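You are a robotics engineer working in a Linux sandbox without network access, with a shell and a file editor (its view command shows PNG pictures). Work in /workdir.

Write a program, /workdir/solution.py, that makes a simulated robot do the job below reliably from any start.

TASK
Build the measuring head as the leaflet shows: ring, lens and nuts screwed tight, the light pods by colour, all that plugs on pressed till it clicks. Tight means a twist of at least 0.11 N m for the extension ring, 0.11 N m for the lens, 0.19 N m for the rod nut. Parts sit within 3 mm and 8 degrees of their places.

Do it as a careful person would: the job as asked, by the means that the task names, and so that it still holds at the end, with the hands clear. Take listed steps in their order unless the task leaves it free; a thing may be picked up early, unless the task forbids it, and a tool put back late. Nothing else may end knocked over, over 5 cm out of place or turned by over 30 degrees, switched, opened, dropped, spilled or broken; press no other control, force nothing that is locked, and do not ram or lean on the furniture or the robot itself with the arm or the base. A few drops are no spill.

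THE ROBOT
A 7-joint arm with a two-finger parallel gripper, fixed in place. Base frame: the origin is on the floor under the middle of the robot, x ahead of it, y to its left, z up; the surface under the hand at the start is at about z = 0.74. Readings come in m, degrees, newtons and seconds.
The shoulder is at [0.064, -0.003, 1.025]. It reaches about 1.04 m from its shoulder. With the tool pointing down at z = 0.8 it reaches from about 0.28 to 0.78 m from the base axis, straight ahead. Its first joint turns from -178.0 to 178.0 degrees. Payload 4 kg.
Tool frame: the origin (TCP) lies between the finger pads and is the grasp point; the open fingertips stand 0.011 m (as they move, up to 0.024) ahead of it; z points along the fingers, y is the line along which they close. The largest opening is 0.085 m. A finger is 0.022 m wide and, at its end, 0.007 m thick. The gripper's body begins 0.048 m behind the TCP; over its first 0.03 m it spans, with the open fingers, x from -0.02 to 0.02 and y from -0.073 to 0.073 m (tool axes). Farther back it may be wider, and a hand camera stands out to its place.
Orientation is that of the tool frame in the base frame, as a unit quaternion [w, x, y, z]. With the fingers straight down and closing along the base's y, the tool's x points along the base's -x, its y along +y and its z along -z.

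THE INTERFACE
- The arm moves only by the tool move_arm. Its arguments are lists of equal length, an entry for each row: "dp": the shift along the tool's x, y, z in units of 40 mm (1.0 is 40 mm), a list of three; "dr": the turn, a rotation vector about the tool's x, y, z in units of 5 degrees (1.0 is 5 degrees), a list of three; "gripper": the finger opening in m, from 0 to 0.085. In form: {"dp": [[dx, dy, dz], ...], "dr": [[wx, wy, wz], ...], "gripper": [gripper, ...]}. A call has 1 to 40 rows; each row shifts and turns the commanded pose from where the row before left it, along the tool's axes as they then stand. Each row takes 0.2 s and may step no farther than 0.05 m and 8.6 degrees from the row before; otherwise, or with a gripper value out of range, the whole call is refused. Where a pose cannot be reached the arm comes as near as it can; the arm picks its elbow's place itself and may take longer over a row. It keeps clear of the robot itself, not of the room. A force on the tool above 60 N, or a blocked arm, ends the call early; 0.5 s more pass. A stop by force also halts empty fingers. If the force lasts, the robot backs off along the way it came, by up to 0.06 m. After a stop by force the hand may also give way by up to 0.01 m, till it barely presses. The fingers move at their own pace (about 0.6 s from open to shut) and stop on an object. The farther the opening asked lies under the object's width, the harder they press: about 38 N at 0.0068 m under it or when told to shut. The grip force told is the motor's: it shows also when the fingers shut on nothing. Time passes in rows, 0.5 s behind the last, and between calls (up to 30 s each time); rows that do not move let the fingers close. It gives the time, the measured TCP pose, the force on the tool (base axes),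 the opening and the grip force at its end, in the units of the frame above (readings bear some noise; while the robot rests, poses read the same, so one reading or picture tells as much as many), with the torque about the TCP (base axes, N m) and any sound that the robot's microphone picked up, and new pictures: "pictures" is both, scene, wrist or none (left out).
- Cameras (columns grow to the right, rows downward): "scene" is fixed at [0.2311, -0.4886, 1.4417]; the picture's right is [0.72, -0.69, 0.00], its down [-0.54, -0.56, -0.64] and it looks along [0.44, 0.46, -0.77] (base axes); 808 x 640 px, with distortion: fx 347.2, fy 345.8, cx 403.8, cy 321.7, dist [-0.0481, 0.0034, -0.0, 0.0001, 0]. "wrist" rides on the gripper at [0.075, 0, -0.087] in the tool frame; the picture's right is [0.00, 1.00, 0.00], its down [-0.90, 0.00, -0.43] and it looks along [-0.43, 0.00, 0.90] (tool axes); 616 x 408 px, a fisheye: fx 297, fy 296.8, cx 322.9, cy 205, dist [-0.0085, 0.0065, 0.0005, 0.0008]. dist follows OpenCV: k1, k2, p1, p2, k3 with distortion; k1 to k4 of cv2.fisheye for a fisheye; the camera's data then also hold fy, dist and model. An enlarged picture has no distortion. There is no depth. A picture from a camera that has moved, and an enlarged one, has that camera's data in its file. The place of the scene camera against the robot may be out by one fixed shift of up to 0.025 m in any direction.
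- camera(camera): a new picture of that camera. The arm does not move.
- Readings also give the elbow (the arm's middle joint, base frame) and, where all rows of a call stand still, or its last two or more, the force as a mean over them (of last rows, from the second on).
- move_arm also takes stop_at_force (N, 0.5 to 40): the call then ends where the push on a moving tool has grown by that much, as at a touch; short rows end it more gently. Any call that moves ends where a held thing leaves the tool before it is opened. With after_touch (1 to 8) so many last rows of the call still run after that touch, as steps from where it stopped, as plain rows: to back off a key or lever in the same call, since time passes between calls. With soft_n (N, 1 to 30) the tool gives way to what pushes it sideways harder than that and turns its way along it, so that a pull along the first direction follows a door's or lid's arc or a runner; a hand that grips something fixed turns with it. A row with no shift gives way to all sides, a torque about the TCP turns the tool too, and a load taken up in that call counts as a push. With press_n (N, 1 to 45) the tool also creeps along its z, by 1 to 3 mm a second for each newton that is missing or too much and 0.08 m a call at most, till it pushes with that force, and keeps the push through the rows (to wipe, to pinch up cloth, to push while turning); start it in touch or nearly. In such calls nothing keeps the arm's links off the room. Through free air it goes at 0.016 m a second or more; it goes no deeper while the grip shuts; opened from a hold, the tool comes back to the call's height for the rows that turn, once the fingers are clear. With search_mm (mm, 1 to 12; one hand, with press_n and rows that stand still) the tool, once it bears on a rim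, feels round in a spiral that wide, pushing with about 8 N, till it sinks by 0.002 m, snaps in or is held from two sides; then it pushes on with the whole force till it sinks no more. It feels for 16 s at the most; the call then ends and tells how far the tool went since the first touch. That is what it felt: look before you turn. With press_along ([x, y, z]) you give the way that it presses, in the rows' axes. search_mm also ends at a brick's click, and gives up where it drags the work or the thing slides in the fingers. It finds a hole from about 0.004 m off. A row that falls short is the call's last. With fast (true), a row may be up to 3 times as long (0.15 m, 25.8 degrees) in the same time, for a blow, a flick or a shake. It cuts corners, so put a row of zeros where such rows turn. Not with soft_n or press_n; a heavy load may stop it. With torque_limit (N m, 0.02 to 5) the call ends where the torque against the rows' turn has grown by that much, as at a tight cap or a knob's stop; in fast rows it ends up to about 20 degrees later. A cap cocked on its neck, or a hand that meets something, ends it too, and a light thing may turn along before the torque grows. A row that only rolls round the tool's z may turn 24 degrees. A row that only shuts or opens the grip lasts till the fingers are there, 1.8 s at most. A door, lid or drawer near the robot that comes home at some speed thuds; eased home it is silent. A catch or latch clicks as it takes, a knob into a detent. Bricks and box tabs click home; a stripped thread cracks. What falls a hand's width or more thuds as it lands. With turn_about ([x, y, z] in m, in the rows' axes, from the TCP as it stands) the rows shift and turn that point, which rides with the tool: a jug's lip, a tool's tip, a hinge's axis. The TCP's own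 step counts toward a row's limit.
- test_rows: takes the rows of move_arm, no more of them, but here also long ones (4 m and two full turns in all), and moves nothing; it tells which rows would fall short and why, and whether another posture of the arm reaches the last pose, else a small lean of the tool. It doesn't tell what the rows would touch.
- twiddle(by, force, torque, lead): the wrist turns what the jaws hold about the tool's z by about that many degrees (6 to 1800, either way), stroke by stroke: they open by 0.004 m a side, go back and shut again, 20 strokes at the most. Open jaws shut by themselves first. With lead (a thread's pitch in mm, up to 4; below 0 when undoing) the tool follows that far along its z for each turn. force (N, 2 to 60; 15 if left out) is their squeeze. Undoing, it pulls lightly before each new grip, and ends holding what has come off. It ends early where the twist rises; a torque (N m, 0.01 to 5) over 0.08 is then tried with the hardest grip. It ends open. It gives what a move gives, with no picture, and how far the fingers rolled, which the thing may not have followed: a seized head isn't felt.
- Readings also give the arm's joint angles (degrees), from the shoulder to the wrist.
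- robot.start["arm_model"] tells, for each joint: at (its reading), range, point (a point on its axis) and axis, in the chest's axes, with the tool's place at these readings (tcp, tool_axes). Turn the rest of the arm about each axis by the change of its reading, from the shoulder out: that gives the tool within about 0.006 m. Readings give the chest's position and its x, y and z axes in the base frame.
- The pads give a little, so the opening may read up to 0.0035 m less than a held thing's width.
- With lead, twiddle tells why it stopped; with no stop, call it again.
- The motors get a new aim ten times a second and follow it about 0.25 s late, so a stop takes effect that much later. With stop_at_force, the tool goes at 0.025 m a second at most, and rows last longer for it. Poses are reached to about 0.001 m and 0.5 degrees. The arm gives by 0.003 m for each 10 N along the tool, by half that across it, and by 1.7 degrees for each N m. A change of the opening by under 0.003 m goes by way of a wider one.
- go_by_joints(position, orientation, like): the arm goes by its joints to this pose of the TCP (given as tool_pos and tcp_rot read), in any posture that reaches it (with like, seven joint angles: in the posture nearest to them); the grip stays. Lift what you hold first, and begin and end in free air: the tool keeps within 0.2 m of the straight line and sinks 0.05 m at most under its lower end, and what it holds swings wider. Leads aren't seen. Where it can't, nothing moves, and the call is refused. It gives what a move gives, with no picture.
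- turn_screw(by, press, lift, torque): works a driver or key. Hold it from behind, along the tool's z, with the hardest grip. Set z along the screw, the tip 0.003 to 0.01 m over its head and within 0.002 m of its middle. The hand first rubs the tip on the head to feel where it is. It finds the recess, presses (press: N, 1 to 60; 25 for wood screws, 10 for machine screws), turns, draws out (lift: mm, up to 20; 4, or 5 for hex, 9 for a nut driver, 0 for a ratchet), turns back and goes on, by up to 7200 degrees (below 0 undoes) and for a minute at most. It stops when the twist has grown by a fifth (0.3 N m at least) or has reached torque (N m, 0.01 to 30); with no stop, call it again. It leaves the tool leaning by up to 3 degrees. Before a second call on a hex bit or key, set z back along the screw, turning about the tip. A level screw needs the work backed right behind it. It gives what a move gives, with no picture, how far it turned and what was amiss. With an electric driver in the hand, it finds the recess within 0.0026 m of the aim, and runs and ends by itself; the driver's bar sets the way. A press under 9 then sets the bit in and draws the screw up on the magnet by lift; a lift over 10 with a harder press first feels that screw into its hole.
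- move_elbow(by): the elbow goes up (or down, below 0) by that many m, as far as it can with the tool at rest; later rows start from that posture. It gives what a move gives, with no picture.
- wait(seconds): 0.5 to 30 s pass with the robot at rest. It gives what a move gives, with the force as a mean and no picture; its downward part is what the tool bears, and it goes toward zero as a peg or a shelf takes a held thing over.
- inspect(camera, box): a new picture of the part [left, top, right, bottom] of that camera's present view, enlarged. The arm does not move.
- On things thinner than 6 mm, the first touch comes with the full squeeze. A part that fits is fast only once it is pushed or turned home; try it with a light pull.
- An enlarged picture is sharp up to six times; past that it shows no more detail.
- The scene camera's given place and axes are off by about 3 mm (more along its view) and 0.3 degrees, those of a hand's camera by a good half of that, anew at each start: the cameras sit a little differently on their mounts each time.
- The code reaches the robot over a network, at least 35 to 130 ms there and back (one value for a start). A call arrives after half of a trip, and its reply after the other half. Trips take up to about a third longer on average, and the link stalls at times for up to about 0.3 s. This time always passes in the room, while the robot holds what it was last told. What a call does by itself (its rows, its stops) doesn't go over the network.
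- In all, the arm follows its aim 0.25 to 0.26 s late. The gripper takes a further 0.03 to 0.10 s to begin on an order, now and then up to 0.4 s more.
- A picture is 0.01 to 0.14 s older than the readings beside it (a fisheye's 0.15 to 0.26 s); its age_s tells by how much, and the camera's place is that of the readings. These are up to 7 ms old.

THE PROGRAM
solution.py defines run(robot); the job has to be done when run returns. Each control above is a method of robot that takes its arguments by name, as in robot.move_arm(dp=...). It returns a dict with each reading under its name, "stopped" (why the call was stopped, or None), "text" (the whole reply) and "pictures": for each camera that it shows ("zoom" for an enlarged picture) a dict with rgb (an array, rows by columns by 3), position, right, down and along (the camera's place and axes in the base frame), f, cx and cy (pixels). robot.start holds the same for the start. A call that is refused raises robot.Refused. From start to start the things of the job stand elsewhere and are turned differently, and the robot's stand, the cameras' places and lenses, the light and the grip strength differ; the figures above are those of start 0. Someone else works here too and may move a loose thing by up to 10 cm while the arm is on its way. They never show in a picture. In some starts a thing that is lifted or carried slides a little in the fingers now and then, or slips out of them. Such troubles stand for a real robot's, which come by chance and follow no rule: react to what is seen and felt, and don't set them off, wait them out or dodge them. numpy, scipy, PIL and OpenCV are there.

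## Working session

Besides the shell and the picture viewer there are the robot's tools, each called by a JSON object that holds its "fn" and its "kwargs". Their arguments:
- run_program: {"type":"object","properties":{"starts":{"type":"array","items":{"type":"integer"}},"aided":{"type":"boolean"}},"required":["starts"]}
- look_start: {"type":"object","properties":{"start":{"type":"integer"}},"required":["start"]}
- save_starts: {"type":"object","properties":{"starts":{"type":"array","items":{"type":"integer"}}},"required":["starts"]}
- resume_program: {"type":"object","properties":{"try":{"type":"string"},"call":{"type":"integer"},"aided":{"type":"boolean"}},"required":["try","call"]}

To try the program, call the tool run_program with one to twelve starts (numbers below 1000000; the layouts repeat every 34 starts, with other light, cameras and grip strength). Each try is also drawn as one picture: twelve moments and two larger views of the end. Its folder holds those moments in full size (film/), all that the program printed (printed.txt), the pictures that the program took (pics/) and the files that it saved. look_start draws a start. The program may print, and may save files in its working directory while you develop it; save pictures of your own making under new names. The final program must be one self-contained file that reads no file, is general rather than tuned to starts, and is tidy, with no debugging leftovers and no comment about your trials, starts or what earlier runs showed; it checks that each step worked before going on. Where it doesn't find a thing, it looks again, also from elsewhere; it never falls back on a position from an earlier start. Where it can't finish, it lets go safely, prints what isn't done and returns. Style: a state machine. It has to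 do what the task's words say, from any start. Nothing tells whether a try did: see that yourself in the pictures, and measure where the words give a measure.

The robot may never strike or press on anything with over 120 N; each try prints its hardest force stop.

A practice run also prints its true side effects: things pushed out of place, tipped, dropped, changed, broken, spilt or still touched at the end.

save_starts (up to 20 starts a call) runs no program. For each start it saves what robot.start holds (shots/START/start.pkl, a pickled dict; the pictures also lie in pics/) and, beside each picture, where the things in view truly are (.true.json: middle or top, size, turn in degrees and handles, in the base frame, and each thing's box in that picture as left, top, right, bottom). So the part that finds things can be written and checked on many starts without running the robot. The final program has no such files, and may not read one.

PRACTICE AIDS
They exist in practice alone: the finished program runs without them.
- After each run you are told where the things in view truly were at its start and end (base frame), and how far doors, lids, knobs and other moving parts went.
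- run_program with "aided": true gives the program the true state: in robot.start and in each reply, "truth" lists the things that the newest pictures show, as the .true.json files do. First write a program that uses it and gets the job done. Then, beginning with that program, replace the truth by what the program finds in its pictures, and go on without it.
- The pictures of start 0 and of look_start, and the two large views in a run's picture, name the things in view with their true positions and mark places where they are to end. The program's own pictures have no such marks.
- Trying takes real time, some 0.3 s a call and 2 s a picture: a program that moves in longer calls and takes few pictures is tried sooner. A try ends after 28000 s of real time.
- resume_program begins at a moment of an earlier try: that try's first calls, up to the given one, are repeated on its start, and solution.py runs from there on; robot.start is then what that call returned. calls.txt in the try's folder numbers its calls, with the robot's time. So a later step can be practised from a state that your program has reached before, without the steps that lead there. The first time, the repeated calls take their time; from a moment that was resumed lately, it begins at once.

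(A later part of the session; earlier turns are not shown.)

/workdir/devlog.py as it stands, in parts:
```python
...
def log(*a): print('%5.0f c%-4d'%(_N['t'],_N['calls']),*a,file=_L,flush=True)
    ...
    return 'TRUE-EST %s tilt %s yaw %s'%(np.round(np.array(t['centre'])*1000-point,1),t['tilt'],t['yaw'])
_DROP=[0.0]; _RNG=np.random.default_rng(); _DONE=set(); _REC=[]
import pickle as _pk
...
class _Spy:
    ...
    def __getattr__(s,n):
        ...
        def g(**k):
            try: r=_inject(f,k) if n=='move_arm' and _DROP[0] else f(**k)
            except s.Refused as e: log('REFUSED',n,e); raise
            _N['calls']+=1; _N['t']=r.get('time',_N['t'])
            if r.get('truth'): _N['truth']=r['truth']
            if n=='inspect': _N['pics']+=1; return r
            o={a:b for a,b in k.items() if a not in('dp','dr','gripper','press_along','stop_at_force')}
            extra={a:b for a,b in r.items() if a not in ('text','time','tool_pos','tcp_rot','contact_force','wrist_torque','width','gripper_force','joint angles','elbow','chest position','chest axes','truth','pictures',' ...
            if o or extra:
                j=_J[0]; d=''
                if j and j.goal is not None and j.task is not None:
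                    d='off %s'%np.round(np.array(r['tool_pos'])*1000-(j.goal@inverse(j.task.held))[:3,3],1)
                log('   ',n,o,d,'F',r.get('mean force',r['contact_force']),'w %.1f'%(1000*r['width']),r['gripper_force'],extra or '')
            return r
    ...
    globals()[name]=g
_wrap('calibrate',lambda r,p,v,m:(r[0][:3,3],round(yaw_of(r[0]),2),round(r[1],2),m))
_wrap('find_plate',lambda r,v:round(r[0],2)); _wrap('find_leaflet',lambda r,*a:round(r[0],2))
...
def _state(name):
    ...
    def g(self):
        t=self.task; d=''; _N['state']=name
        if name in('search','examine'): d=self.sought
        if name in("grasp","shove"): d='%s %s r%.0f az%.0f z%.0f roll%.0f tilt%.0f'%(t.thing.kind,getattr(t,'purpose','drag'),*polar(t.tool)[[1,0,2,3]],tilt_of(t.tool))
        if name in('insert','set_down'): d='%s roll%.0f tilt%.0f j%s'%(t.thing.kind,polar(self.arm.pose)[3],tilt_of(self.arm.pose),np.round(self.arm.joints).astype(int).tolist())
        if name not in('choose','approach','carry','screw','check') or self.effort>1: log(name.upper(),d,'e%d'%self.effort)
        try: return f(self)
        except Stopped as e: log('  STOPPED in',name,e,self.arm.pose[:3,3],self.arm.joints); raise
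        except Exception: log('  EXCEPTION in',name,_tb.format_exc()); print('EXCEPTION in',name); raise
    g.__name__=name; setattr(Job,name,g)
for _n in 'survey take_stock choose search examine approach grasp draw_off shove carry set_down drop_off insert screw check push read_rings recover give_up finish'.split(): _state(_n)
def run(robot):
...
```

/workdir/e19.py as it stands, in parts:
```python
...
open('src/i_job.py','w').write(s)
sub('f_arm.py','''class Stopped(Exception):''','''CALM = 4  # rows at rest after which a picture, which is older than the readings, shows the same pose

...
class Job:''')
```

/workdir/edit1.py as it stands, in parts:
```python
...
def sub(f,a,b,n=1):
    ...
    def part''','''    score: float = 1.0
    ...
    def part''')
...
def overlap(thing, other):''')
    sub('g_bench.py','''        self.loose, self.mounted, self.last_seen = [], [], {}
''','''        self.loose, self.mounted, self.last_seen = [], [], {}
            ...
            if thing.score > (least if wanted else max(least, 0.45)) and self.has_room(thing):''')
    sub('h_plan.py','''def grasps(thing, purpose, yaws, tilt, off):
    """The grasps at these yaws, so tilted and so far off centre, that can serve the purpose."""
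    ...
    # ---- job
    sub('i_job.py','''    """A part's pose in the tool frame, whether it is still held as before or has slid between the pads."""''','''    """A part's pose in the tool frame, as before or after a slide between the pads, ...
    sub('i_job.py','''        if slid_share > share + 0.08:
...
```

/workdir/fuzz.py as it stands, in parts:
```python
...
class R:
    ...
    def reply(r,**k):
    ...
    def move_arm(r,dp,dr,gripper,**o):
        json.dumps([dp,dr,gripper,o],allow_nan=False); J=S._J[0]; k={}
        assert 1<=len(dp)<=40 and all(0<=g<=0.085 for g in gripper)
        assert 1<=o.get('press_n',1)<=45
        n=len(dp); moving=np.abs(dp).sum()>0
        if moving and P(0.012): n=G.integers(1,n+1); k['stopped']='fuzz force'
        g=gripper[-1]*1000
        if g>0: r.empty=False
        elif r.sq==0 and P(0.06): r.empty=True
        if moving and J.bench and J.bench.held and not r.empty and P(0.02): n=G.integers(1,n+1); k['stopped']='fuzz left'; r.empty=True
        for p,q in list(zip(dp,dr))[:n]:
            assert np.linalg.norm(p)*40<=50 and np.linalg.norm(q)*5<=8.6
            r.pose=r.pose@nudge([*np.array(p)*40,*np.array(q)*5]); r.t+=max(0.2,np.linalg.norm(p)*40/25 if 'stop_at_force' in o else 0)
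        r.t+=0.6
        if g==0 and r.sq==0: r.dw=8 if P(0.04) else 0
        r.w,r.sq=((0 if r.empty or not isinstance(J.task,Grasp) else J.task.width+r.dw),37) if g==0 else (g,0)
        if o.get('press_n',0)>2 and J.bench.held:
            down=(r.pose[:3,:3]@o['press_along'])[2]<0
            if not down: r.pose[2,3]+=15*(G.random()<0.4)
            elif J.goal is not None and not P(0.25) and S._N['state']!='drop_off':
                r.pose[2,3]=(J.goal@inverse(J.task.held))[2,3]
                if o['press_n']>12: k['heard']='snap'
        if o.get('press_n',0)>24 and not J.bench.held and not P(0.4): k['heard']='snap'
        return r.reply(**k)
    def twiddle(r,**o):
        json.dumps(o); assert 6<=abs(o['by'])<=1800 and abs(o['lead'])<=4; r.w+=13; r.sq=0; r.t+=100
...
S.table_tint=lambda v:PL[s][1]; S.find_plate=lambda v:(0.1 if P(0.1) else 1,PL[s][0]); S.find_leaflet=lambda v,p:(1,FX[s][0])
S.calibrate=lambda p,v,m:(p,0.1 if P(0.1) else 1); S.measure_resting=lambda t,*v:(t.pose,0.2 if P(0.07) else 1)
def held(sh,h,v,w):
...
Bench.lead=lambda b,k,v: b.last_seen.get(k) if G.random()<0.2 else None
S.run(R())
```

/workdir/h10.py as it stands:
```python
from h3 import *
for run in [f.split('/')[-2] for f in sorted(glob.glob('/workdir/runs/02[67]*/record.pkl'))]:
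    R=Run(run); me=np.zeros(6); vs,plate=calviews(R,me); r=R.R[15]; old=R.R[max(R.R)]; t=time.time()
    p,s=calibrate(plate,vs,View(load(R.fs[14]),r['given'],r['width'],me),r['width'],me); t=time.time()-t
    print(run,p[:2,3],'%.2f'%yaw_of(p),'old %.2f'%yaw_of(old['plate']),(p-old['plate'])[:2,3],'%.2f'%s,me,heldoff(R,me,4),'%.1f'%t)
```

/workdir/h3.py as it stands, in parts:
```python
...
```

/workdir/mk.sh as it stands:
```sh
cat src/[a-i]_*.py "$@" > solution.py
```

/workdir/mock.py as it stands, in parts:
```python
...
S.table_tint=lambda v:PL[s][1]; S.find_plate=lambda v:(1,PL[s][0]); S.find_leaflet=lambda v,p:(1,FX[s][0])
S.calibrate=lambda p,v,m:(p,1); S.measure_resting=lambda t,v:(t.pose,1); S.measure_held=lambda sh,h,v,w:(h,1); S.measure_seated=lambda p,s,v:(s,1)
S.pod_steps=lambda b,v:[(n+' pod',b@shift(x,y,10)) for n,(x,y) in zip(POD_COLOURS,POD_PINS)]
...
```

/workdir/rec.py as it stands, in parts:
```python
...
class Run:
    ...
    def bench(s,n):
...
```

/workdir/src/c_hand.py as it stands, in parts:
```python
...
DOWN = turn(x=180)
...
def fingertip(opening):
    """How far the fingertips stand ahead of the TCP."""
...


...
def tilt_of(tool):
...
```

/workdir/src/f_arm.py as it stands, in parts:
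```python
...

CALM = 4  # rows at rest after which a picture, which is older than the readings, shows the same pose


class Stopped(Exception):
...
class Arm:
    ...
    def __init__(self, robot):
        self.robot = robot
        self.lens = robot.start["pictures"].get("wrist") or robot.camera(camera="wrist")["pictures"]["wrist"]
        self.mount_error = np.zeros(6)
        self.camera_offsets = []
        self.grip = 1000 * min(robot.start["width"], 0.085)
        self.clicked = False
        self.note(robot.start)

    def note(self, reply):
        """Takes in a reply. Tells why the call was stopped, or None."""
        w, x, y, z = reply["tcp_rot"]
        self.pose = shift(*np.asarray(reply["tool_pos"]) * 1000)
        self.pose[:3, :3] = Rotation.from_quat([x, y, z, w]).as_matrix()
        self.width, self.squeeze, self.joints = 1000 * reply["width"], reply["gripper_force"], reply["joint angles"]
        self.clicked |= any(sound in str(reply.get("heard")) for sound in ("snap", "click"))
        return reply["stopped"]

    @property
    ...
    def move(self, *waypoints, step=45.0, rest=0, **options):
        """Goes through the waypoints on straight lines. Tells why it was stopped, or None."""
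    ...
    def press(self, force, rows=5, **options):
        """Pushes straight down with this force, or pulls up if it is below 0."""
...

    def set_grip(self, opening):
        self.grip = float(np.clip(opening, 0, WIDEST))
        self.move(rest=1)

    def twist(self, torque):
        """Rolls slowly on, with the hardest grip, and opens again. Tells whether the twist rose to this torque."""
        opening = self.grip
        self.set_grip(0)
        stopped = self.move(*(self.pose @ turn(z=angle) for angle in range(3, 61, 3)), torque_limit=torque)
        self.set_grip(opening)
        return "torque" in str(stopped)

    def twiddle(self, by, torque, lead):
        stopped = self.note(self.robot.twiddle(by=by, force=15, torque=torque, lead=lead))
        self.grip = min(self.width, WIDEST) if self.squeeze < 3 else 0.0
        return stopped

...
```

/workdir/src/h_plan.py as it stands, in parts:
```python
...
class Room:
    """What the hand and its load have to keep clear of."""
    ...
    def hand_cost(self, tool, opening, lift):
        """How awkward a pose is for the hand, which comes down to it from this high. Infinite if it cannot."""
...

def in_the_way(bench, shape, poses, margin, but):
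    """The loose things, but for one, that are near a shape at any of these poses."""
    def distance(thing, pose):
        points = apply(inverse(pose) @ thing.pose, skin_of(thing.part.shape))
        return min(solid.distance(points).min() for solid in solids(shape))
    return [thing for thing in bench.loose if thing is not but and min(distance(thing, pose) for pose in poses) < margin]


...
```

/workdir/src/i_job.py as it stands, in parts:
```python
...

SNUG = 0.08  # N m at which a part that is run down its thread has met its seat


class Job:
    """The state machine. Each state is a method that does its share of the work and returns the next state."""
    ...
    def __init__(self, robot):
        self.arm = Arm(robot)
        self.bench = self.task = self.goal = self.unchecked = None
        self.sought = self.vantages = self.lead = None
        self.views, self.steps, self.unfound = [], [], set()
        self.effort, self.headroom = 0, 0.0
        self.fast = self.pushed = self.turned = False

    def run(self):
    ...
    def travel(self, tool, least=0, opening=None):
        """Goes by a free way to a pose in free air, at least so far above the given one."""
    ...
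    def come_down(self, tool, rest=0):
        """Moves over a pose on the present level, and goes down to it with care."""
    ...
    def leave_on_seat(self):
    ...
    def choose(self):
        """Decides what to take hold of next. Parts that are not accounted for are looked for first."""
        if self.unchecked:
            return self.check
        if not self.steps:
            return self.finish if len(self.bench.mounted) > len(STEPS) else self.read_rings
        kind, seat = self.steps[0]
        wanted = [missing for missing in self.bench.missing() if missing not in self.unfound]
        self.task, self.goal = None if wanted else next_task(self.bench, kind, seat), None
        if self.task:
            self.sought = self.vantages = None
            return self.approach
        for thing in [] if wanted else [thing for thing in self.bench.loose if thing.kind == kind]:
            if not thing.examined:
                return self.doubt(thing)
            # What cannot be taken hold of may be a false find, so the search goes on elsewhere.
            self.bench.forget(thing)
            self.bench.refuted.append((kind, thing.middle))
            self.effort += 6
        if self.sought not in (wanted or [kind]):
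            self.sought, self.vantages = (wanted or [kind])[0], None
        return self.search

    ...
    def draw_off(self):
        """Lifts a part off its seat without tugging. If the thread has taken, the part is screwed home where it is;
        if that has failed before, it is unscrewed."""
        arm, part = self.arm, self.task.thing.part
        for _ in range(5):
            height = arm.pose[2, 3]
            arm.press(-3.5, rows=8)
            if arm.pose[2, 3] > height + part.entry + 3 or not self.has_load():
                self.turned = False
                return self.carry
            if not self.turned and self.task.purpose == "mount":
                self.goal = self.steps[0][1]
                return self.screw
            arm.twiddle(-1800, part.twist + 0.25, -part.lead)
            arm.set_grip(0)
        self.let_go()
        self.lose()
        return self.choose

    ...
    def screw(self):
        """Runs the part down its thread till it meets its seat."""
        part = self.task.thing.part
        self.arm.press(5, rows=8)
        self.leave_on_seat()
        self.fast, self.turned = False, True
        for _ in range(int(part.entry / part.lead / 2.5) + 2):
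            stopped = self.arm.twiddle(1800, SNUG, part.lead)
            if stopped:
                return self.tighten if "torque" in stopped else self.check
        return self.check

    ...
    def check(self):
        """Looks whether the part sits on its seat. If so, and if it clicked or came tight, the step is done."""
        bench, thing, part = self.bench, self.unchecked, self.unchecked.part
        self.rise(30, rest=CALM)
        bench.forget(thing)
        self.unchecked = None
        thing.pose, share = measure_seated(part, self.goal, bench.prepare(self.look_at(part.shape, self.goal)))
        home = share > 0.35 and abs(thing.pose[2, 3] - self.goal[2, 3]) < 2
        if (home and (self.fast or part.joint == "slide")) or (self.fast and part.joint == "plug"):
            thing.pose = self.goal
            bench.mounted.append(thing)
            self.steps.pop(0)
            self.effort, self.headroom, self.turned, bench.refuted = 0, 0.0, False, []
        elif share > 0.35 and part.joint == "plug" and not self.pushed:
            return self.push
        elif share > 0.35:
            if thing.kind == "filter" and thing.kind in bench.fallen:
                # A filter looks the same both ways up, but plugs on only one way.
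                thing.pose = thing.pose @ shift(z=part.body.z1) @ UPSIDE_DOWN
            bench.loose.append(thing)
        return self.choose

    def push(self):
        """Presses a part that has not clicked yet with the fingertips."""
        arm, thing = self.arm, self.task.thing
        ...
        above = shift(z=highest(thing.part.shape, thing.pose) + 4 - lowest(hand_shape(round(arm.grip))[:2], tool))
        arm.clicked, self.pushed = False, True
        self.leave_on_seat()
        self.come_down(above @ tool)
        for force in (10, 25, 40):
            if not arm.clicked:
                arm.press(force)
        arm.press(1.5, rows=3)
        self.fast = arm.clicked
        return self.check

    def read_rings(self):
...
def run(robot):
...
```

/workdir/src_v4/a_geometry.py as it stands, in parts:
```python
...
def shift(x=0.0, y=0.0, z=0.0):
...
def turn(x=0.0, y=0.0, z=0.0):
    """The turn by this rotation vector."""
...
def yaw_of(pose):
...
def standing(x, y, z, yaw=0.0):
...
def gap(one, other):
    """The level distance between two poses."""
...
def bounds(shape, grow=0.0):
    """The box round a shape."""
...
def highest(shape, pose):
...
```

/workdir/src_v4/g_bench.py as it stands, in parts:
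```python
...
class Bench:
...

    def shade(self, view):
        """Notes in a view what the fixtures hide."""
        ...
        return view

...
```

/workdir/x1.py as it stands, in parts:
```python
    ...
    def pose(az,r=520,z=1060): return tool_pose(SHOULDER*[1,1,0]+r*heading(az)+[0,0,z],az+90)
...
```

```bash
cd /workdir && rm -rf src_v5 && cp -r src src_v5 && cat > e20.py <<'E'
from edit1 import sub
sub('f_arm.py','''        self.clicked = False
        self.note(robot.start)''','''        self.clicked = self.popped = False
        self.note(robot.start)''')
sub('f_arm.py','''        return reply["stopped"]
''','''        self.popped |= "pop" in str(reply.get("heard"))
        return reply["stopped"]
''')
sub('f_arm.py','''        """Rolls slowly on, with the hardest grip, and opens again. Tells whether the twist rose to this torque."""
        opening = self.grip
        self.set_grip(0)
        stopped = self.move(*(self.pose @ turn(z=angle) for angle in range(3, 61, 3)), torque_limit=torque)
''','''        """Rolls slowly with the hardest grip, backwards if the torque is below 0. Tells whether the twist rose to it."""
        opening, angles = self.grip, np.sign(torque) * np.arange(3, 61, 3)
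        self.set_grip(0)
        stopped = self.move(*(self.pose @ turn(z=angle) for angle in angles), torque_limit=abs(torque))
''')
sub('f_arm.py','''    def set_grip(self, opening):''','''    def press_till_click(self):
        """Pushes down ever harder, and eases off again. Tells whether something clicked."""
        self.clicked = False
        for force in (10, 25, 40):
            if not self.clicked:
                self.press(force)
        self.press(1.5, rows=3)
        return self.clicked

    def set_grip(self, opening):''')
sub('f_arm.py','''    def twiddle(self, by, torque, lead):
        stopped = self.note(self.robot.twiddle(by=by, force=15, torque=torque, lead=lead))''','''    def twiddle(self, lead):
        """Runs a part along its thread, off it if the lead is below 0. Tells why it was stopped, or None."""
        stopped = self.note(self.robot.twiddle(by=1800 if lead > 0 else -1800, force=15, torque=SNUG, lead=lead))''')
sub('f_arm.py','''shows the same pose
''','''shows the same pose
SNUG = 0.08  # N m at which a part that is run down its thread has met its seat
''')
sub('i_job.py','''SNUG = 0.08  # N m at which a part that is run down its thread has met its seat


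''','')
sub('i_job.py','''            arm.twiddle(-1800, part.twist + 0.25, -part.lead)
''','''            arm.twist(-part.twist - 0.25)
            arm.twiddle(-part.lead)
''')
sub('i_job.py','self.arm.twiddle(1800, SNUG, part.lead)','self.arm.twiddle(part.lead)')
sub('i_job.py','''        arm.clicked, self.pushed = False, True
        self.leave_on_seat()
        self.come_down(above @ tool)
        for force in (10, 25, 40):
            if not arm.clicked:
                arm.press(force)
        arm.press(1.5, rows=3)
        self.fast = arm.clicked
        return self.check
''','''        self.pushed = True
        self.leave_on_seat()
        self.come_down(above @ tool)
        self.fast = arm.press_till_click()
        return self.check

    def reseat(self):
        """Presses once more on one of the mounted plugs, since something was heard to come unplugged."""
        thing = self.suspects.pop()
        opening = max(0, round(bounds(thing.part.shape).width) - 18)
        tool = pressing_tool(Room(self.bench), thing, opening)
        if tool is not None:
            self.travel(tool, opening=opening)
            self.come_down(tool)
            self.arm.press_till_click()
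        return self.choose
''')
sub('i_job.py','''            self.effort, self.headroom, self.turned, bench.refuted = 0, 0.0, False, []
''','''            self.effort, self.headroom, self.turned, bench.refuted = 0, 0.0, False, []
            self.suspects, self.arm.popped = bench.plugs() if self.arm.popped else [], False
''')
sub('i_job.py','''            return self.check
        if not self.steps:
            return self.finish''','''            return self.check
        if self.suspects:
            return self.reseat
        if not self.steps:
            return self.finish''')
sub('i_job.py','''        self.views, self.steps, self.unfound = [], [], set()''','''        self.views, self.steps, self.suspects, self.unfound = [], [], [], set()''')
sub('g_bench.py','''    def shade(self, view):''','''    def plugs(self):
        """The mounted plugs; for the camera, the topmost part that it bears."""
        stack = [thing for thing in self.mounted if gap(thing.pose, self.plate) < 1 and thing.kind != "bridge"]
        return stack[-1:] + [thing for thing in self.mounted if thing.part.joint == "plug" and thing not in stack]

    def shade(self, view):''')
sub('h_plan.py','''def in_the_way(bench''','''def pressing_tool(room, thing, opening):
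    """The roomiest pose with the fingertips just over the top of an upright thing, or None."""
    top = shift(*thing.pose[:2, 3], highest(thing.part.shape, thing.pose) + 4 + fingertip(opening))
    tools = [top @ turn(z=yaw_of(room.plate) + yaw) @ DOWN for yaw in range(0, 360, 15)]
    costs = [room.hand_cost(tool, opening, 40) for tool in tools]
    return tools[np.argmin(costs)] if np.isfinite(min(costs)) else None


def in_the_way(bench''')
E
python e20.py && python - <<'E'
s=open('/workdir/devlog.py').read()
s=s.replace("lambda r,p,v,m:(r[0][:3,3],round(yaw_of(r[0]),2),round(r[1],2),m))","lambda r,p,v,pv,o,m:(r[0][:3,3],round(yaw_of(r[0]),2),round(r[1],2),m))")
s=s.replace("insert screw check push","insert screw tighten check push reseat")
s=s.replace("        if name in('search','examine'): d=self.sought\n","        if name in('search','examine'): d=self.sought\n        if name=='reseat': d=self.suspects[-1].kind\n        if name=='check' and len(self.bench.mounted)==_POP[0]: _POP[0]=-1; self.arm.popped=True; log('FAKE POP')\n")
s=s.replace("_DROP=[0.0];","_POP=[-1]; _DROP=[0.0];")
s=s.replace("if o or extra:","if o or extra or _N.get('state')=='tighten':")
s=s.replace("'w %.1f'%(1000*r['width']),r['gripper_force'],extra or '')","'w %.1f'%(1000*r['width']),r['gripper_force'],extra or '',*(['T',r.get('wrist_torque'),'j7',r['joint angles'][6]] if _N.get('state')=='tighten' else []))")
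open('/workdir/devlog.py','w').write(s)
open('/workdir/devpop.py','w').write("_POP[0]=int(_RNG.choice([0,1,2,3,6,9,11,15,15,15]))\n")
s=open('/workdir/mock.py').read()
s=s.replace("S.calibrate=lambda p,v,m:(p,1)","S.calibrate=lambda p,*a:(p,1)").replace("        return r.reply(**k)\n    def twiddle","        if 'torque_limit' in o: k['stopped']='torque grew'\n        return r.reply(**k)\n    def twiddle")
s=s.replace("S.run(R())","if len(sys.argv)>2: S._POP[0]=int(sys.argv[2])\nS.run(R())")
open('/workdir/mock.py','w').write(s)
s=open('/workdir/fuzz.py').read()
s=s.replace("S.calibrate=lambda p,v,m:","S.calibrate=lambda p,*a:").replace("        return r.reply(**k)\n    def twiddle","        if 'torque_limit' in o and 'stopped' not in k and not P(0.3): k['stopped']='torque grew'\n        if 'heard' not in k and P(0.004): k['heard']='pop'\n        return r.reply(**k)\n    def twiddle")
open('/workdir/fuzz.py','w').write(s)
E
export OMP_NUM_THREADS=1; sh mk.sh devlog.py && timeout 300 python mock.py 55 15; grep -E "TIGHTEN|RESEAT|POP|EXC|END|STOPPED" /tmp/mock/log.txt; grep -A5 "RESEAT filter" /tmp/mock/log.txt | cut -c1-150
```

```text
The measuring head is built.
  191 c70   TIGHTEN  e1
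  319 c90   TIGHTEN  e1
  731 c307  TIGHTEN  e1
  882 c343  TIGHTEN  e2
 1011 c437  FAKE POP
 1013 c439  RESEAT red pod e0
 1020 c444  RESEAT green pod e0
 1029 c450  RESEAT blue pod e0
 1038 c456  RESEAT white pod e0
 1046 c462  RESEAT laser e0
 1057 c468  RESEAT laser e0
 1069 c474  RESEAT driver e0
 1069 c474  RESEAT filter e0
 1082 c481  END real 18 s cpu 19 pics 149
 1069 c474  RESEAT filter e0
 1077 c478      move_arm {'press_n': 10.0} off [ 11.3 -35.4   1.1] F [0, 0, 0] w 13.0 0 
 1079 c479      move_arm {'press_n': 25.0} off [ 11.3 -35.4   1.1] F [0, 0, 0] w 13.0 0 {'heard': 'snap'}
 1080 c480      move_arm {'press_n': 1.5} off [ 11.3 -35.4   1.1] F [0, 0, 0] w 13.0 0 
 1080 c480  FINISH  e0
 1082 c481  END real 18 s cpu 19 pics 149
```

```bash
cd /workdir && export OMP_NUM_THREADS=1; timeout 500 python h10.py 2>&1 | cut -c1-220
```

```text
026_start141 [451.34 312.35] -45.03 old -45.15 [-0.01 -0.02] 0.81 [-1.8  -1.07 -3.51 -0.26  0.04 -0.09] [ 0.24  0.02 -0.04  0.81] 1.3
026_start147 [556.99 277.11] -44.96 old -44.96 [-0.02 -0.05] 0.77 [-0.94  0.58  3.71 -0.06 -0.11 -0.03] [-0.39  0.05 -0.02  0.71] 1.3
026_start148 [557.48 276.85] -44.93 old -44.83 [ 0.01 -0.02] 0.84 [ 1.47 -0.98  0.84 -0.17  0.05  0.14] [-0.02  0.05 -0.    0.84] 1.4
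026_start151 [521.99 383.17] -44.88 old -44.66 [0.03 0.03] 0.83 [ 0.26 -2.14 -0.45 -0.15 -0.23  0.13] [ 0.06  0.   -0.03  0.72] 1.3
026_start154 [ 490.16 -198.13] -90.03 old -90.17 [-0.03 -0.02] 0.75 [-0.63  0.64  3.73 -0.07 -0.01 -0.08] [-0.36  0.   -0.04  0.84] 1.8
026_start156 [557.33 277.06] -44.99 old -44.93 [0.04 0.05] 0.84 [ 0.52 -1.09 -1.41 -0.04  0.08  0.07] [0.7  0.01 0.08 0.79] 1.3
026_start159 [521.98 241.82] -45.02 old -45.03 [-0.  0.] 0.84 [ 1.46 -1.52 -0.28 -0.18  0.23  0.05] [ 0.02  0.05 -0.05  0.85] 1.4
026_start161 [521.96 383.28] -44.97 old -44.98 [-0.02 -0.03] 0.82 [ 0.69 -0.85  1.97 -0.03 -0.03 -0.01] [-0.2   0.04 -0.06  0.8 ] 1.6
026_start162 [486.31 347.86] -44.94 old -45.17 [-0.03 -0.01] 0.78 [-1.2  -0.81  0.87  0.12  0.05 -0.14] [-0.59  0.04  0.03  0.74] 1.5
026_start167 [ 489.48 -198.43] -89.93 old -89.95 [ 0.02 -0.01] 0.83 [ 1.66 -1.4  -0.    0.    0.17  0.05] [ 0.03  0.01 -0.02  0.81] 1.7
027_start156 [557.35 277.13] -45.02 old -44.93 [0.04 0.05] 0.82 [ 0.64 -1.05 -1.41 -0.02  0.03  0.09] [0.59 0.03 0.09 0.88] 1.8
027_start170 [490.35 -48.38] -90.17 old -90.08 [0.05 0.  ] 0.80 [-1.1   1.35  0.03 -0.28  0.06  0.12] [0.59 0.03 0.02 0.84] 1.7
027_start172 [ 489.76 -198.37] -89.99 old -89.99 [ 0.02 -0.01] 0.81 [ 0.77 -2.64  0.4   0.14  0.05 -0.02] [0.05 0.07 0.08 0.76] 1.4
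027_start173 [539.68 -98.3 ] -89.96 old -89.97 [-0.03  0.  ] 0.83 [1.56 0.77 4.08 0.14 0.08 0.02] [-0.31  0.06 -0.08  0.84] 1.3
027_start174 [ 489.94 -147.93] -90.01 old -90.11 [ 0.01 -0.03] 0.84 [-0.05 -1.9   2.56 -0.05 -0.21 -0.12] [ 0.2   0.06 -0.01  0.82] 1.7
027_start176 [486.43 348.13] -45.05 old -45.11 [0.01 0.03] 0.80 [-2.09 -0.18  0.13 -0.09 -0.13 -0.16] [-0.06  0.02  0.1   0.81] 1.8
027_start177 [450.98 312.57] -45.01 old -45.03 [-0.02 -0.03] 0.81 [ 0.64 -0.34 -1.88  0.12 -0.01 -0.07] [-0.32  0.05  0.02  0.84] 1.8
027_start178 [486.39 277.18] -44.93 old -44.72 [0.06 0.11] 0.64 [-0.91 -0.38 -0.78 -0.13  0.08  0.12] [ 1.12  0.09 -0.02  0.76] 1.9
027_start179 [557.15 277.52] -44.96 old -44.94 [-0.01 -0.05] 0.80 [-0.2  -0.26  1.8   0.14 -0.08  0.05] [-0.06 -0.03 -0.02  0.72] 1.9
027_start203 [521.56 241.96] -44.99 old -45.14 [-0.05 -0.02] 0.81 [ 1.27 -1.54 -0.74  0.05  0.13 -0.1 ] [-0.58  0.05  0.03  0.84] 2.0
```

```bash
cd /workdir && cat > e21.py <<'E'
from edit1 import sub
sub('h_plan.py','''    top = shift(*thing.pose[:2, 3], highest(thing.part.shape, thing.pose) + 4 + fingertip(opening))
    tools = [top @ turn(z=yaw_of(room.plate) + yaw) @ DOWN for yaw in range(0, 360, 15)]
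    costs = [room.hand_cost(tool, opening, 40) for tool in tools]
''','''    top = standing(*thing.pose[:2, 3], highest(thing.part.shape, thing.pose) + 5, yaw_of(room.plate))
    tools = [top @ turn(z=yaw) @ DOWN @ turn(y=tilt) @ shift(z=-fingertip(opening))
             for yaw in range(0, 360, 15) for tilt in (0, -10, 10)]
    costs = [room.hand_cost(tool, opening, 40) + tilt_of(tool) for tool in tools]
''')
E
python e21.py; export OMP_NUM_THREADS=1; sh mk.sh devlog.py && timeout 300 python mock.py 55 15; grep -E "TIGHTEN|RESEAT|POP|EXC|END|STOPPED" /tmp/mock/log.txt; cat src/e_search.py
```

```text
The measuring head is built.
  191 c70   TIGHTEN  e1
  319 c90   TIGHTEN  e1
  731 c307  TIGHTEN  e1
  882 c343  TIGHTEN  e2
 1011 c437  FAKE POP
 1013 c439  RESEAT red pod e0
 1020 c444  RESEAT green pod e0
 1029 c450  RESEAT blue pod e0
 1038 c456  RESEAT white pod e0
 1046 c462  RESEAT laser e0
 1057 c468  RESEAT laser e0
 1069 c474  RESEAT driver e0
 1081 c480  RESEAT filter e0
 1094 c487  END real 17 s cpu 18 pics 149


# ---------------------------------------------------------------- finding things by their colours

COLOURS = ("table", "grey", "black", "red", "gold", "green", "blue", "purple")
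HUES = {"red": (8, 28), "gold": (68, 30), "green": (132, 32), "blue": (-120, 34), "purple": (-55, 28)}
GREY_TINT = np.array([-0.06, -0.095], np.float32)


def ramp(value, low, high):
    return np.clip((value - low) / (high - low), 0, 1)


def tint_and_light(view):
    """The logarithms of red over green and green over blue, and of the brightness."""
    level = cv2.GaussianBlur(view.rgb.astype(np.float32), (0, 0), 0.8) + 8
    return np.log(level[..., :2] / level[..., 1:]), np.log(level.mean(2))


def table_tint(views):
    """The commonest warm tint within the arm's reach."""
    samples = []
    for view in views:
        pixels = np.stack(np.meshgrid(*(np.arange(4, size, 6) for size in view.rgb.shape[1::-1])), -1).reshape(-1, 2)
        points = view.on_level(pixels, TABLE)
        away = np.hypot(*(points - SHOULDER)[:, :2].T)
        samples.append(lookup(tint_and_light(view)[0], pixels)[(away > 380) & (away < 800) & view.shows(points)])
    samples = np.vstack(samples)
    counts, *edges = np.histogram2d(*samples.T, bins=80, range=[[-0.3, 0.5]] * 2)
    counts = cv2.GaussianBlur(counts, (0, 0), 1.2)
    peaks = np.argwhere((counts == cv2.dilate(counts, np.ones((5, 5)))) & (counts > 0.15 * counts.max()))
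    tint = max(edges[0][peaks] + 0.005, key=sum)
    return np.median(samples[np.linalg.norm(samples - tint, axis=1) < 0.03], 0)


def colour_maps(view, table):
    """For each pixel and each of the COLOURS, from 0 to 255: how well it suits."""
    tint, light = tint_and_light(view)
    plain = ramp(np.linalg.norm(tint - table, axis=2), 0.065, 0.035)
    light -= np.percentile(light[plain > 0.5], 60) if plain.mean() > 0.05 else np.median(light)
    tint -= table + GREY_TINT
    depth, hue = np.linalg.norm(tint, axis=2), np.degrees(np.arctan2(tint[..., 1], tint[..., 0]))
    maps = {name: ramp(np.abs(wrap(hue - middle)), half + 6, half - 6) * ramp(depth, 0.14, 0.24) * (1 - plain)
            for name, (middle, half) in HUES.items()}
    maps["gold"] *= ramp(depth, 0.18, 0.28)
    maps["table"] = plain * ramp(light, -1.2, -0.7)
    maps["black"] = ramp(light, -0.4, -0.8) * ramp(depth, 0.65, 0.45)
    maps["grey"] = (1 - plain) * ramp(depth, 0.24, 0.14) * ramp(light, -1.0, -0.6)
    return np.stack([np.rint(255 * maps[name]).astype(np.uint8) for name in COLOURS], 2)


@dataclass
class Sketch:
    """Pixels on a shape and round it, with the colour that each should have or, round it, should not have."""
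    pixels: np.ndarray
    colours: np.ndarray
    round_it: np.ndarray
    depths: np.ndarray
    pitch: float


def sketch(shape, pose, view):
    coloured = tuple(solid for solid in shape if solid.colour)
    centre = apply(pose, middle_of(coloured))
    pitch = np.clip(bounds(coloured).length / 22, 1.3, 5.0) * view.scale(centre)
    low, high = view.window(coloured, pose)
    if (high - low).max() > 200 * pitch:
        return None
    pixels = np.stack(np.meshgrid(*(np.arange(a - 3 * pitch, b + 3 * pitch, pitch) for a, b in zip(low, high))), -1)
    depths, piece = view.cast(shape, pose, pixels)
    numbers = np.array([COLOURS.index(solid.colour) + 1 if solid.colour else 0 for solid in shape] + [0], np.uint8)
    colours = numbers[piece]
    beside = np.where(cv2.dilate(colours, np.ones((3, 3))) > 0, cv2.dilate(colours, np.ones((3, 3))),
                      cv2.dilate(colours, np.ones((5, 5))))
    round_it = (piece < 0) & (beside > 1)
    colours = np.where(round_it, beside, colours)
    keep = colours > 0
    depths = np.where(round_it, view.depth(centre), depths)
    return Sketch(pixels[keep], colours[keep].astype(int) - 1, round_it[keep], depths[keep], pitch)


def colour_scores(view, drawn, moves):
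    """For each move of a sketch in the picture, from 0 to 1: how well the colours agree."""
    pixels = drawn.pixels + moves[:, None]
    seen = view.inside(pixels) & (drawn.depths < lookup(view.cover, pixels / view.COARSE))
    u, v = (np.clip(np.rint(pixels[..., k]), 0, view.maps.shape[1 - k] - 1).astype(int) for k in (0, 1))
    agrees = np.abs(drawn.round_it - view.maps[v, u, drawn.colours] / np.float32(255))
    groups = np.where(drawn.round_it, -1, drawn.colours)
    members = (groups[:, None] == np.unique(groups)).astype(np.float32)
    counts = seen @ members
    shares = ((agrees * seen) @ members + 0.5) / (counts + 1.5)
    weights = np.sqrt(members.sum(0)) * np.where(np.unique(groups) < 0, 1.5, 1.0)
    return np.exp(np.log(shares) @ weights / weights.sum()) * ramp(seen[:, ~drawn.round_it].mean(1), 0.3, 0.7)


def best_by_colour(shape, pose, view, reach):
    """Slides a pose on its level by up to about reach, to where the colours agree best. Gives score and pose."""
    drawn = sketch(shape, pose, view)
    if drawn is None or drawn.round_it.all():
        return 0.0, pose
    centre = apply(pose, middle_of(tuple(solid for solid in shape if solid.colour)))
    grid = np.stack(np.meshgrid(*[np.arange(-2, 3)] * 2), -1).reshape(-1, 2)
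    move, step, score = np.zeros(2), max(reach * view.scale(centre) / 2.5, 0.31 * drawn.pitch), 0.0
    while step > 0.3 * drawn.pitch:
        moves = move + step * grid
        scores = colour_scores(view, drawn, moves)
        move, score, step = moves[scores.argmax()], float(scores.max()), step / 3
        if score < 0.25:
            break
    return score, shift(*view.on_level(view.project(centre) + move, centre[2]) - centre) @ pose


def edge_score(shape, pose, view, blur=0.3):
    points, ways = visible_edges(shape, pose, view, 24)
    if len(points) < 10:
        return 0.0
    return float(edge_scores(view, view.slopes(blur * view.scale(pose[:3, 3])), pose[None], points, ways).mean())


def spots(view, colour, size, least, admits):
    """The pixels where a colour, smoothed over so many mm, has a peak. admits tells which pixels count."""
    sigma = size * view.scale(view.on_level(np.array(view.rgb.shape[1::-1]) / 2, TABLE)) / 3
    shrink = int(np.clip(sigma / 2, 3, 12))
    small = cv2.resize(view.maps[..., COLOURS.index(colour)] / np.float32(255), None, fx=1 / shrink, fy=1 / shrink,
                       interpolation=cv2.INTER_AREA)
    pixels = (np.stack(np.meshgrid(*map(np.arange, small.shape[::-1])), -1) + 0.5) * shrink
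    small = cv2.GaussianBlur(small * admits(pixels), (0, 0), sigma / shrink)
    span = 2 * int(1.5 * sigma / shrink) + 1
    small *= small == cv2.dilate(small, np.ones((span, span)))
    found = []
    while small.max() > least and len(found) < 8:
        found.append(pixels[np.unravel_index(small.argmax(), small.shape)])
        small[np.linalg.norm(pixels - found[-1], axis=2) < 2 * sigma] = 0
    return found


def snap(shape, pose, view, reach, swing):
    """Moves a pose on its level onto the edges of a picture."""
    for pitch in (reach / 3, reach / 9):
        axes = shift(*apply(pose, middle_of(shape)))
        pose = align(shape, pose, [view], [reach, reach, 0, 0, 0, swing], axes, max(pitch, 0.4))
        reach, swing = reach / 3, swing / 3
    return pose


def find_slab(slab_shape, view, admits):
    """The poses at which a grey slab may lie on the table."""
    box = bounds(slab_shape)
    for pixel in spots(view, "grey", box.width, 0.4, lambda pixels: view.open_to(pixels, TABLE, admits)):
        point = [*view.on_level(pixel, TABLE + box.z1)[:2], TABLE]
        trials = [best_by_colour(slab_shape, resting(slab_shape, UPRIGHT, yaw, point), view, 40) for yaw in range(0, 180, 10)]
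        score, pose = max(trials, key=lambda trial: trial[0])
        if score > 0.6:
            yield score, pose


def find_plate(views):
    """The best pose for the base plate, with its score."""
    found, middle = [(0.0, None)], shift(*middle_of(PLATE_SLAB))
    for view in views:
        for score, pose in find_slab(PLATE_SLAB, view, lambda points: np.linalg.norm(points - SHOULDER, axis=-1) < 900):
            for yaw in (0, 180):
                trial = snap(PLATE, pose @ middle @ turn(z=yaw) @ inverse(middle), view, 8, 7)
                found.append((score * edge_score(PLATE_FITTINGS[:4], trial, view), trial))
    return max(found, key=lambda trial: trial[0])


def find_racks(views, admits):
    """The poses at which the tubes' rack may be, the likeliest first."""
    found = []
    for view in views:
        for score, pose in find_slab(RACK_SLAB, view, admits):
            pose = snap(RACK_SLAB, snap(RACK_SLAB, pose, view, 12, 7), view, 3, 2)
            found.append((score * edge_score(RACK_SLAB, pose, view), pose))
    return [pose for score, pose in sorted(found, key=lambda trial: -trial[0]) if score > 0.25]


def racked_tubes(rack, views):
    """The tubes that the views show on a rack's pins."""
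    shape, found = PARTS["tube"].shape, []
    for view in views:
        for x in RACK_PINS:
            pose = rack @ shift(x, 0, RACK_SLAB[0].z1)
            if view.shows(apply(pose, [[0, 0, 25.0], [0, 0, 70.0]])).all():
                pose = snap(shape, pose, view, 7, 0)
                found.append(Thing("tube", pose, edge_score(shape, pose, view)))
    return [thing for thing in found if thing.score > 0.42]


def find_leaflet(views, plate):
    """The pose behind the plate at which the leaflet's outline parts the table from what is not table."""
    def outline(grow):
        half = LEAFLET.length / 2 + grow
        return apply(LEAFLET_LEAN, [[x, -grow, 0] for x in np.linspace(-200, 200, 24)]
                     + [[x, y, 0] for x in (-half, half) for y in np.linspace(10, 130, 12)])

    pose = plate @ shift(y=190)
    for ranges, pitch in (([160, 90, 0, 0, 0, 16], 10.0), ([12, 12, 0, 0, 0, 3], 3.0)):
        poses = pose @ steps_within(ranges, [pitch] * 5 + [pitch / 4])
        gain, count = np.zeros(len(poses)), 40
        for view in views:
            table = cv2.blur(view.maps[..., COLOURS.index("table")] / np.float32(255), (5, 5))
            inner, outer = (view.project(place(poses, outline(grow))) for grow in (-pitch, pitch))
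            seen = view.inside(inner) & view.inside(outer)
            gain += (seen * (lookup(table, outer) - lookup(table, inner))).sum(1)
            count += seen.sum(1)
        pose, score = poses[np.argmax(gain / count)], np.max(gain / count)
    return score, pose


def judged(kind, pose, view):
    """The thing with a score that tells how well the view's colours and edges bear it out."""
    shape = PARTS[kind].shape
    return Thing(kind, pose, best_by_colour(shape, pose, view, 2)[0] * edge_score(shape, pose, view))


def guesses(kind, point, view, rests):
    """For each way of resting, the best pose of a part that rests near a point."""
    shape = PARTS[kind].shape
    size = radius_of(shape)
    for rest, period in rests:
        stride = 10 if size > 30 else 15
        trials = [best_by_colour(shape, resting(shape, rest, yaw, point), view, 0.8 * size + 4)
                  for yaw in np.arange(0, period or 1, stride)]
        score, pose = max(trials, key=lambda trial: trial[0])
        if score > 0.5:
            thing = judged(kind, snap(shape, pose, view, 2.5 + size / 20, 0.7 * stride if period else 0), view)
            yield thing if rest is UPRIGHT else replace(thing, score=0.92 * thing.score)


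def outlined(kind, top, at, view, rests):
    """For each way of resting, the pose on a flat top that edges alone bear out best: for a part of the top's colour."""
    shape, centre = PARTS[kind].shape, apply(at, [top.x, top.y, top.z1])
    moves = at @ steps_within([top.length / 2, top.width / 2, 0, 0, 0, 0], [2.0] * 6) @ inverse(at)
    pixels = np.stack(np.meshgrid(*map(np.arange, view.rgb.shape[1::-1])), -1)
    slopes = view.slopes(view.scale(centre)) * (over(top, at, view.on_level(pixels, centre[2])) < -3)[..., None]
    for rest, period in rests:
        trials = []
        for yaw in np.arange(0, period or 1, 8):
            pose = resting(shape, rest, yaw, centre)
            points, ways = facing_edges(shape, pose, view, 16)
            scores = (edge_scores(view, slopes, moves @ pose, points, ways) * view.shows(place(moves @ pose, points))).mean(1)
            trials.append((scores.max(), moves[scores.argmax()] @ pose))
        pose = snap(shape, max(trials, key=lambda trial: trial[0])[1], view, 3, 5 if period else 0)
        yield Thing(kind, pose, edge_score(shape, pose, view) - 0.15)


def attitudes(part, pitch):
    """Turns, about so many degrees apart, that cover the ways in which a part may come to lie."""
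    for lean in np.arange(0, 181 if part.period < 360 else 60, pitch):
        for way in np.linspace(0, 360, int(360 * np.sin(np.radians(lean)) / pitch) + 1, endpoint=False):
            yield from (turn(z=way) @ turn(y=lean) @ turn(z=spin) for spin in np.arange(0, part.period or 1, pitch))


def triangulated(shape, pose, views, reach):
    """Shifts a pose to where its colours agree best with views from several sides. Gives score and pose."""
    scores, poses = zip(*(best_by_colour(shape, pose, view, reach) for view in views))
    ways = [apply(slid, middle_of(shape)) - view.eye for slid, view in zip(poses, views)]
    across = [(score ** 2 + 0.01) * (np.eye(3) - np.outer(way, way) / (way @ way)) for score, way in zip(scores, ways)]
    point = np.linalg.solve(sum(across), sum(flat @ view.eye for flat, view in zip(across, views)))
    return np.mean(scores), shift(*point - apply(pose, middle_of(shape))) @ pose


def raised(shape, pose, supports):
    """A pose lifted out of the flat tops that the shape would be sunk into."""
    for top, at in supports[::-1]:
        skin = apply(inverse(at) @ pose, skin_of(shape, radius_of(shape) / 6))
        pose = shift(z=(top.z1 - skin[top.distance(skin) < 0, 2]).max(initial=0)) @ pose
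    return pose


def tumbled(part, point, views, supports):
    """The likely poses of a part that lies anyhow near a point, each with the share of its edges that the views show."""
    shape, middle, spin = part.shape, shift(*middle_of(part.shape)), bool(part.period)

    def best(centres, reach, count=1):
        trials = [triangulated(shape, centre @ inverse(middle), views, reach) for centre in centres]
        trials = [(score, raised(shape, pose, supports)) for score, pose in trials]
        merits = [score * sum(edge_score(shape, pose, view, 0.8) for view in views) for score, pose in trials]
        return [trials[k][1] @ middle for k in np.argsort(merits)[::-1][:count]]

    point = best([shift(*point) @ attitude for attitude in attitudes(part, 45)], 30)[0][:3, 3]
    for centre in best([shift(*point) @ attitude for attitude in attitudes(part, 18)], 5, 16):
        for swing in (9, 4):
            centre = best(centre @ steps_within([0, 0, 0, swing, swing, swing * spin], [swing] * 6), 2)[0]
        pose = centre @ inverse(middle)
        for ranges in ([2, 2, 2, 0, 0, 0], [0, 0, 0, 8, 8, 8 * spin], [1, 1, 1, 0, 0, 0]):
            pose = align(shape, pose, views, ranges, pose @ middle, max(0.5, radius_of(shape) / 50))
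        yield fit(shape, pose, views, [1, 1, 1, 3, 3, 3 * spin], pose @ middle)


def measure_resting(thing, *views):
    """The pose of a thing that rests about where it was seen, and the share of its edges found."""
    shape, swing = thing.part.shape, 4.0 * thing.has_yaw
    pose = snap(shape, thing.pose, views[0], 2 + radius_of(shape) / 12, swing)
    return fit(shape, pose, views, [1, 1, 0, 0, 0, swing / 4], shift(*apply(pose, middle_of(shape))))


def overlap(thing, other):
    """Whether two things would take up the same room."""
    for one, two in ((thing, other), (other, thing)):
        inner = middle_of(one.part.shape) + 0.6 * (bounds(one.part.shape).corners() - middle_of(one.part.shape))
        points = apply(inverse(two.pose) @ one.pose, np.vstack([inner, inner.mean(0)]))
        if min(solid.distance(points).min() for solid in solids(two.part.shape)) < 0.5:
            return True
    return False
```

```bash
cd /workdir && cat > devstop.py <<'E'
_POP[0]=2
_choose=Job.choose
def _choose2(self):
    r=_choose(self)
    return self.finish if len(self.bench.mounted)>=3 and r.__name__ not in('reseat','check') else r
Job.choose=_choose2
E
sh mk.sh devlog.py devstop.py && OMP_NUM_THREADS=1 timeout 300 python mock.py 55; tail -5 /tmp/mock/log.txt
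```

```text
The measuring head is built.
  335 c99       move_arm {'press_n': 10.0} off [-0.   0.  31.7] F [0, 0, 0] w 14.0 0 
  336 c100      move_arm {'press_n': 25.0} off [-0.   0.  31.7] F [0, 0, 0] w 14.0 0 {'heard': 'snap'}
  337 c101      move_arm {'press_n': 1.5} off [-0.   0.  31.7] F [0, 0, 0] w 14.0 0 
  337 c101  FINISH  e0
  339 c102  END real 2 s cpu 2 pics 38
```

{"fn": "run_program", "kwargs": {"starts": [178,183,186], "aided": true}}

```text
start 178: the program ran to its end; ended at 468 s after 157 calls; force stops 0; side effects: none; picture: runs/031_start178/film.png
truly, at the start (base frame, m): spacer tube middle [0.281, 0.543, 0.785], turned -58.0 degrees; spacer tube middle [0.305, 0.504, 0.785], turned -58.0 degrees; light bridge middle [0.851, 0.07, 0.748], turned -99.0 degrees; camera middle [0.465, 0.111, 0.755], turned -151.0 degrees; extension ring middle [0.098, 0.395, 0.748], turned 22.0 degrees; lens middle [0.124, 0.575, 0.758], turned -63.0 degrees; filter middle [0.284, 0.255, 0.745], turned -29.0 degrees; line laser middle [0.201, 0.368, 0.761], turned 118.0 degrees; line laser middle [0.483, 0.323, 0.773], turned -100.0 degrees; light driver middle [0.388, 0.753, 0.749], turned -125.0 degrees; rod nut middle [0.599, 0.27, 0.747], turned -79.0 degrees; rod nut middle [0.717, 0.092, 0.747], turned 61.0 degrees; light pod middle [0.521, 0.082, 0.747], turned 38.0 degrees; light pod middle [0.473, 0.017, 0.747], turned 11.0 degrees; light pod middle [0.584, -0.058, 0.747], turned 123.0 degrees; light pod middle [0.545, -0.032, 0.747], turned -78.0 degrees
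truly, at the end (base frame, m): spacer tube middle [0.281, 0.543, 0.785], turned -58.0 degrees; spacer tube middle [0.305, 0.504, 0.785], turned -58.0 degrees; light bridge middle [0.851, 0.07, 0.748], turned -99.0 degrees; camera middle [0.487, 0.277, 0.767], turned -135.0 degrees; extension ring middle [0.487, 0.277, 0.786], turned -15.0 degrees; lens middle [0.487, 0.277, 0.809], turned -119.0 degrees; filter middle [0.284, 0.255, 0.745], turned -29.0 degrees; line laser middle [0.201, 0.368, 0.761], turned 118.0 degrees; line laser middle [0.189, 0.46, 0.761], turned -49.0 degrees; light driver middle [0.388, 0.753, 0.749], turned -125.0 degrees; rod nut middle [0.599, 0.27, 0.747], turned -79.0 degrees; rod nut middle [0.717, 0.092, 0.747], turned 61.0 degrees; light pod middle [0.521, 0.082, 0.747], turned 38.0 degrees; light pod middle [0.473, 0.017, 0.747], turned 11.0 degrees; light pod middle [0.584, -0.058, 0.747], turned 123.0 degrees; light pod middle [0.545, -0.032, 0.747], turned -78.0 degrees
The measuring head is built.

start 183: the program ran to its end; ended at 467 s after 169 calls; force stops 0; side effects: none; picture: runs/031_start183/film.png
truly, at the start (base frame, m): spacer tube middle [0.297, 0.734, 0.785], turned -56.0 degrees; spacer tube middle [0.323, 0.696, 0.785], turned -56.0 degrees; light bridge middle [0.67, 0.403, 0.748], turned -41.0 degrees; camera middle [0.526, 0.533, 0.755], turned -135.0 degrees; extension ring middle [0.2, 0.446, 0.748], turned 71.0 degrees; lens middle [0.236, 0.584, 0.758], turned 33.0 degrees; filter middle [0.361, 0.378, 0.745], turned 108.0 degrees; line laser middle [0.339, 0.508, 0.761], turned 163.0 degrees; line laser middle [0.345, 0.566, 0.761], turned -133.0 degrees; light driver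 middle [0.416, 0.522, 0.749], turned 40.0 degrees; rod nut middle [0.648, 0.269, 0.747], turned -176.0 degrees; rod nut middle [0.612, 0.2, 0.747], turned 41.0 degrees; light pod middle [0.623, 0.132, 0.747], turned 119.0 degrees; light pod middle [0.414, 0.209, 0.747], turned 112.0 degrees; light pod middle [0.692, 0.221, 0.747], turned -59.0 degrees; light pod middle [0.535, 0.291, 0.747], turned 121.0 degrees
truly, at the end (base frame, m): spacer tube middle [0.297, 0.734, 0.785], turned -56.0 degrees; spacer tube middle [0.323, 0.696, 0.785], turned -56.0 degrees; light bridge middle [0.67, 0.403, 0.748], turned -41.0 degrees; camera middle [0.487, 0.419, 0.767], turned -135.0 degrees; extension ring middle [0.487, 0.419, 0.786], turned 17.0 degrees; lens middle [0.487, 0.419, 0.809], turned 5.0 degrees; filter middle [0.361, 0.378, 0.745], turned 108.0 degrees; line laser middle [0.339, 0.508, 0.761], turned 163.0 degrees; line laser middle [0.345, 0.566, 0.761], turned -133.0 degrees; light driver middle [0.416, 0.522, 0.749], turned 40.0 degrees; rod nut middle [0.648, 0.269, 0.747], turned -176.0 degrees; rod nut middle [0.612, 0.2, 0.747], turned 41.0 degrees; light pod middle [0.623, 0.132, 0.747], turned 119.0 degrees; light pod middle [0.414, 0.209, 0.747], turned 112.0 degrees; light pod middle [0.692, 0.221, 0.747], turned -59.0 degrees; light pod middle [0.535, 0.291, 0.747], turned 121.0 degrees
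The measuring head is built.

start 186: the program ran to its end; ended at 370 s after 113 calls; force stops 0; side effects: none; picture: runs/031_start186/film.png
truly, at the start (base frame, m): spacer tube middle [0.406, 0.549, 0.785], turned -52.0 degrees; spacer tube middle [0.434, 0.512, 0.785], turned -52.0 degrees; light bridge middle [0.806, 0.231, 0.748], turned 140.0 degrees; camera middle [0.234, 0.376, 0.755], turned 54.0 degrees; extension ring middle [0.422, 0.363, 0.748], turned 165.0 degrees; lens middle [0.38, 0.44, 0.758], turned -123.0 degrees; filter middle [0.564, 0.392, 0.745], turned -54.0 degrees; line laser middle [0.503, 0.672, 0.761], turned 130.0 degrees; line laser middle [0.646, 0.341, 0.761], turned 45.0 degrees; light driver middle [0.479, 0.236, 0.749], turned 115.0 degrees; rod nut middle [0.754, 0.156, 0.747], turned 66.0 degrees; rod nut middle [0.79, 0.122, 0.747], turned -113.0 degrees; light pod middle [0.672, -0.011, 0.747], turned 89.0 degrees; light pod middle [0.563, -0.014, 0.747], turned 137.0 degrees; light pod middle [0.726, -0.015, 0.747], turned -174.0 degrees; light pod middle [0.598, 0.073, 0.747], turned -92.0 degrees
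truly, at the end (base frame, m): spacer tube middle [0.406, 0.549, 0.785], turned -52.0 degrees; spacer tube middle [0.434, 0.512, 0.785], turned -52.0 degrees; light bridge middle [0.806, 0.231, 0.748], turned 140.0 degrees; camera middle [0.593, 0.242, 0.767], turned 45.0 degrees; extension ring middle [0.593, 0.242, 0.786], turned 151.0 degrees; lens middle [0.593, 0.242, 0.809], turned -153.0 degrees; filter middle [0.564, 0.392, 0.745], turned -54.0 degrees; line laser middle [0.503, 0.672, 0.761], turned 130.0 degrees; line laser middle [0.646, 0.341, 0.761], turned 45.0 degrees; light driver middle [0.479, 0.236, 0.749], turned 115.0 degrees; rod nut middle [0.754, 0.156, 0.747], turned 66.0 degrees; rod nut middle [0.79, 0.122, 0.747], turned -113.0 degrees; light pod middle [0.672, -0.011, 0.747], turned 89.0 degrees; light pod middle [0.563, -0.014, 0.747], turned 137.0 degrees; light pod middle [0.726, -0.015, 0.747], turned -174.0 degrees; light pod middle [0.598, 0.073, 0.747], turned -92.0 degrees
The measuring head is built.
```

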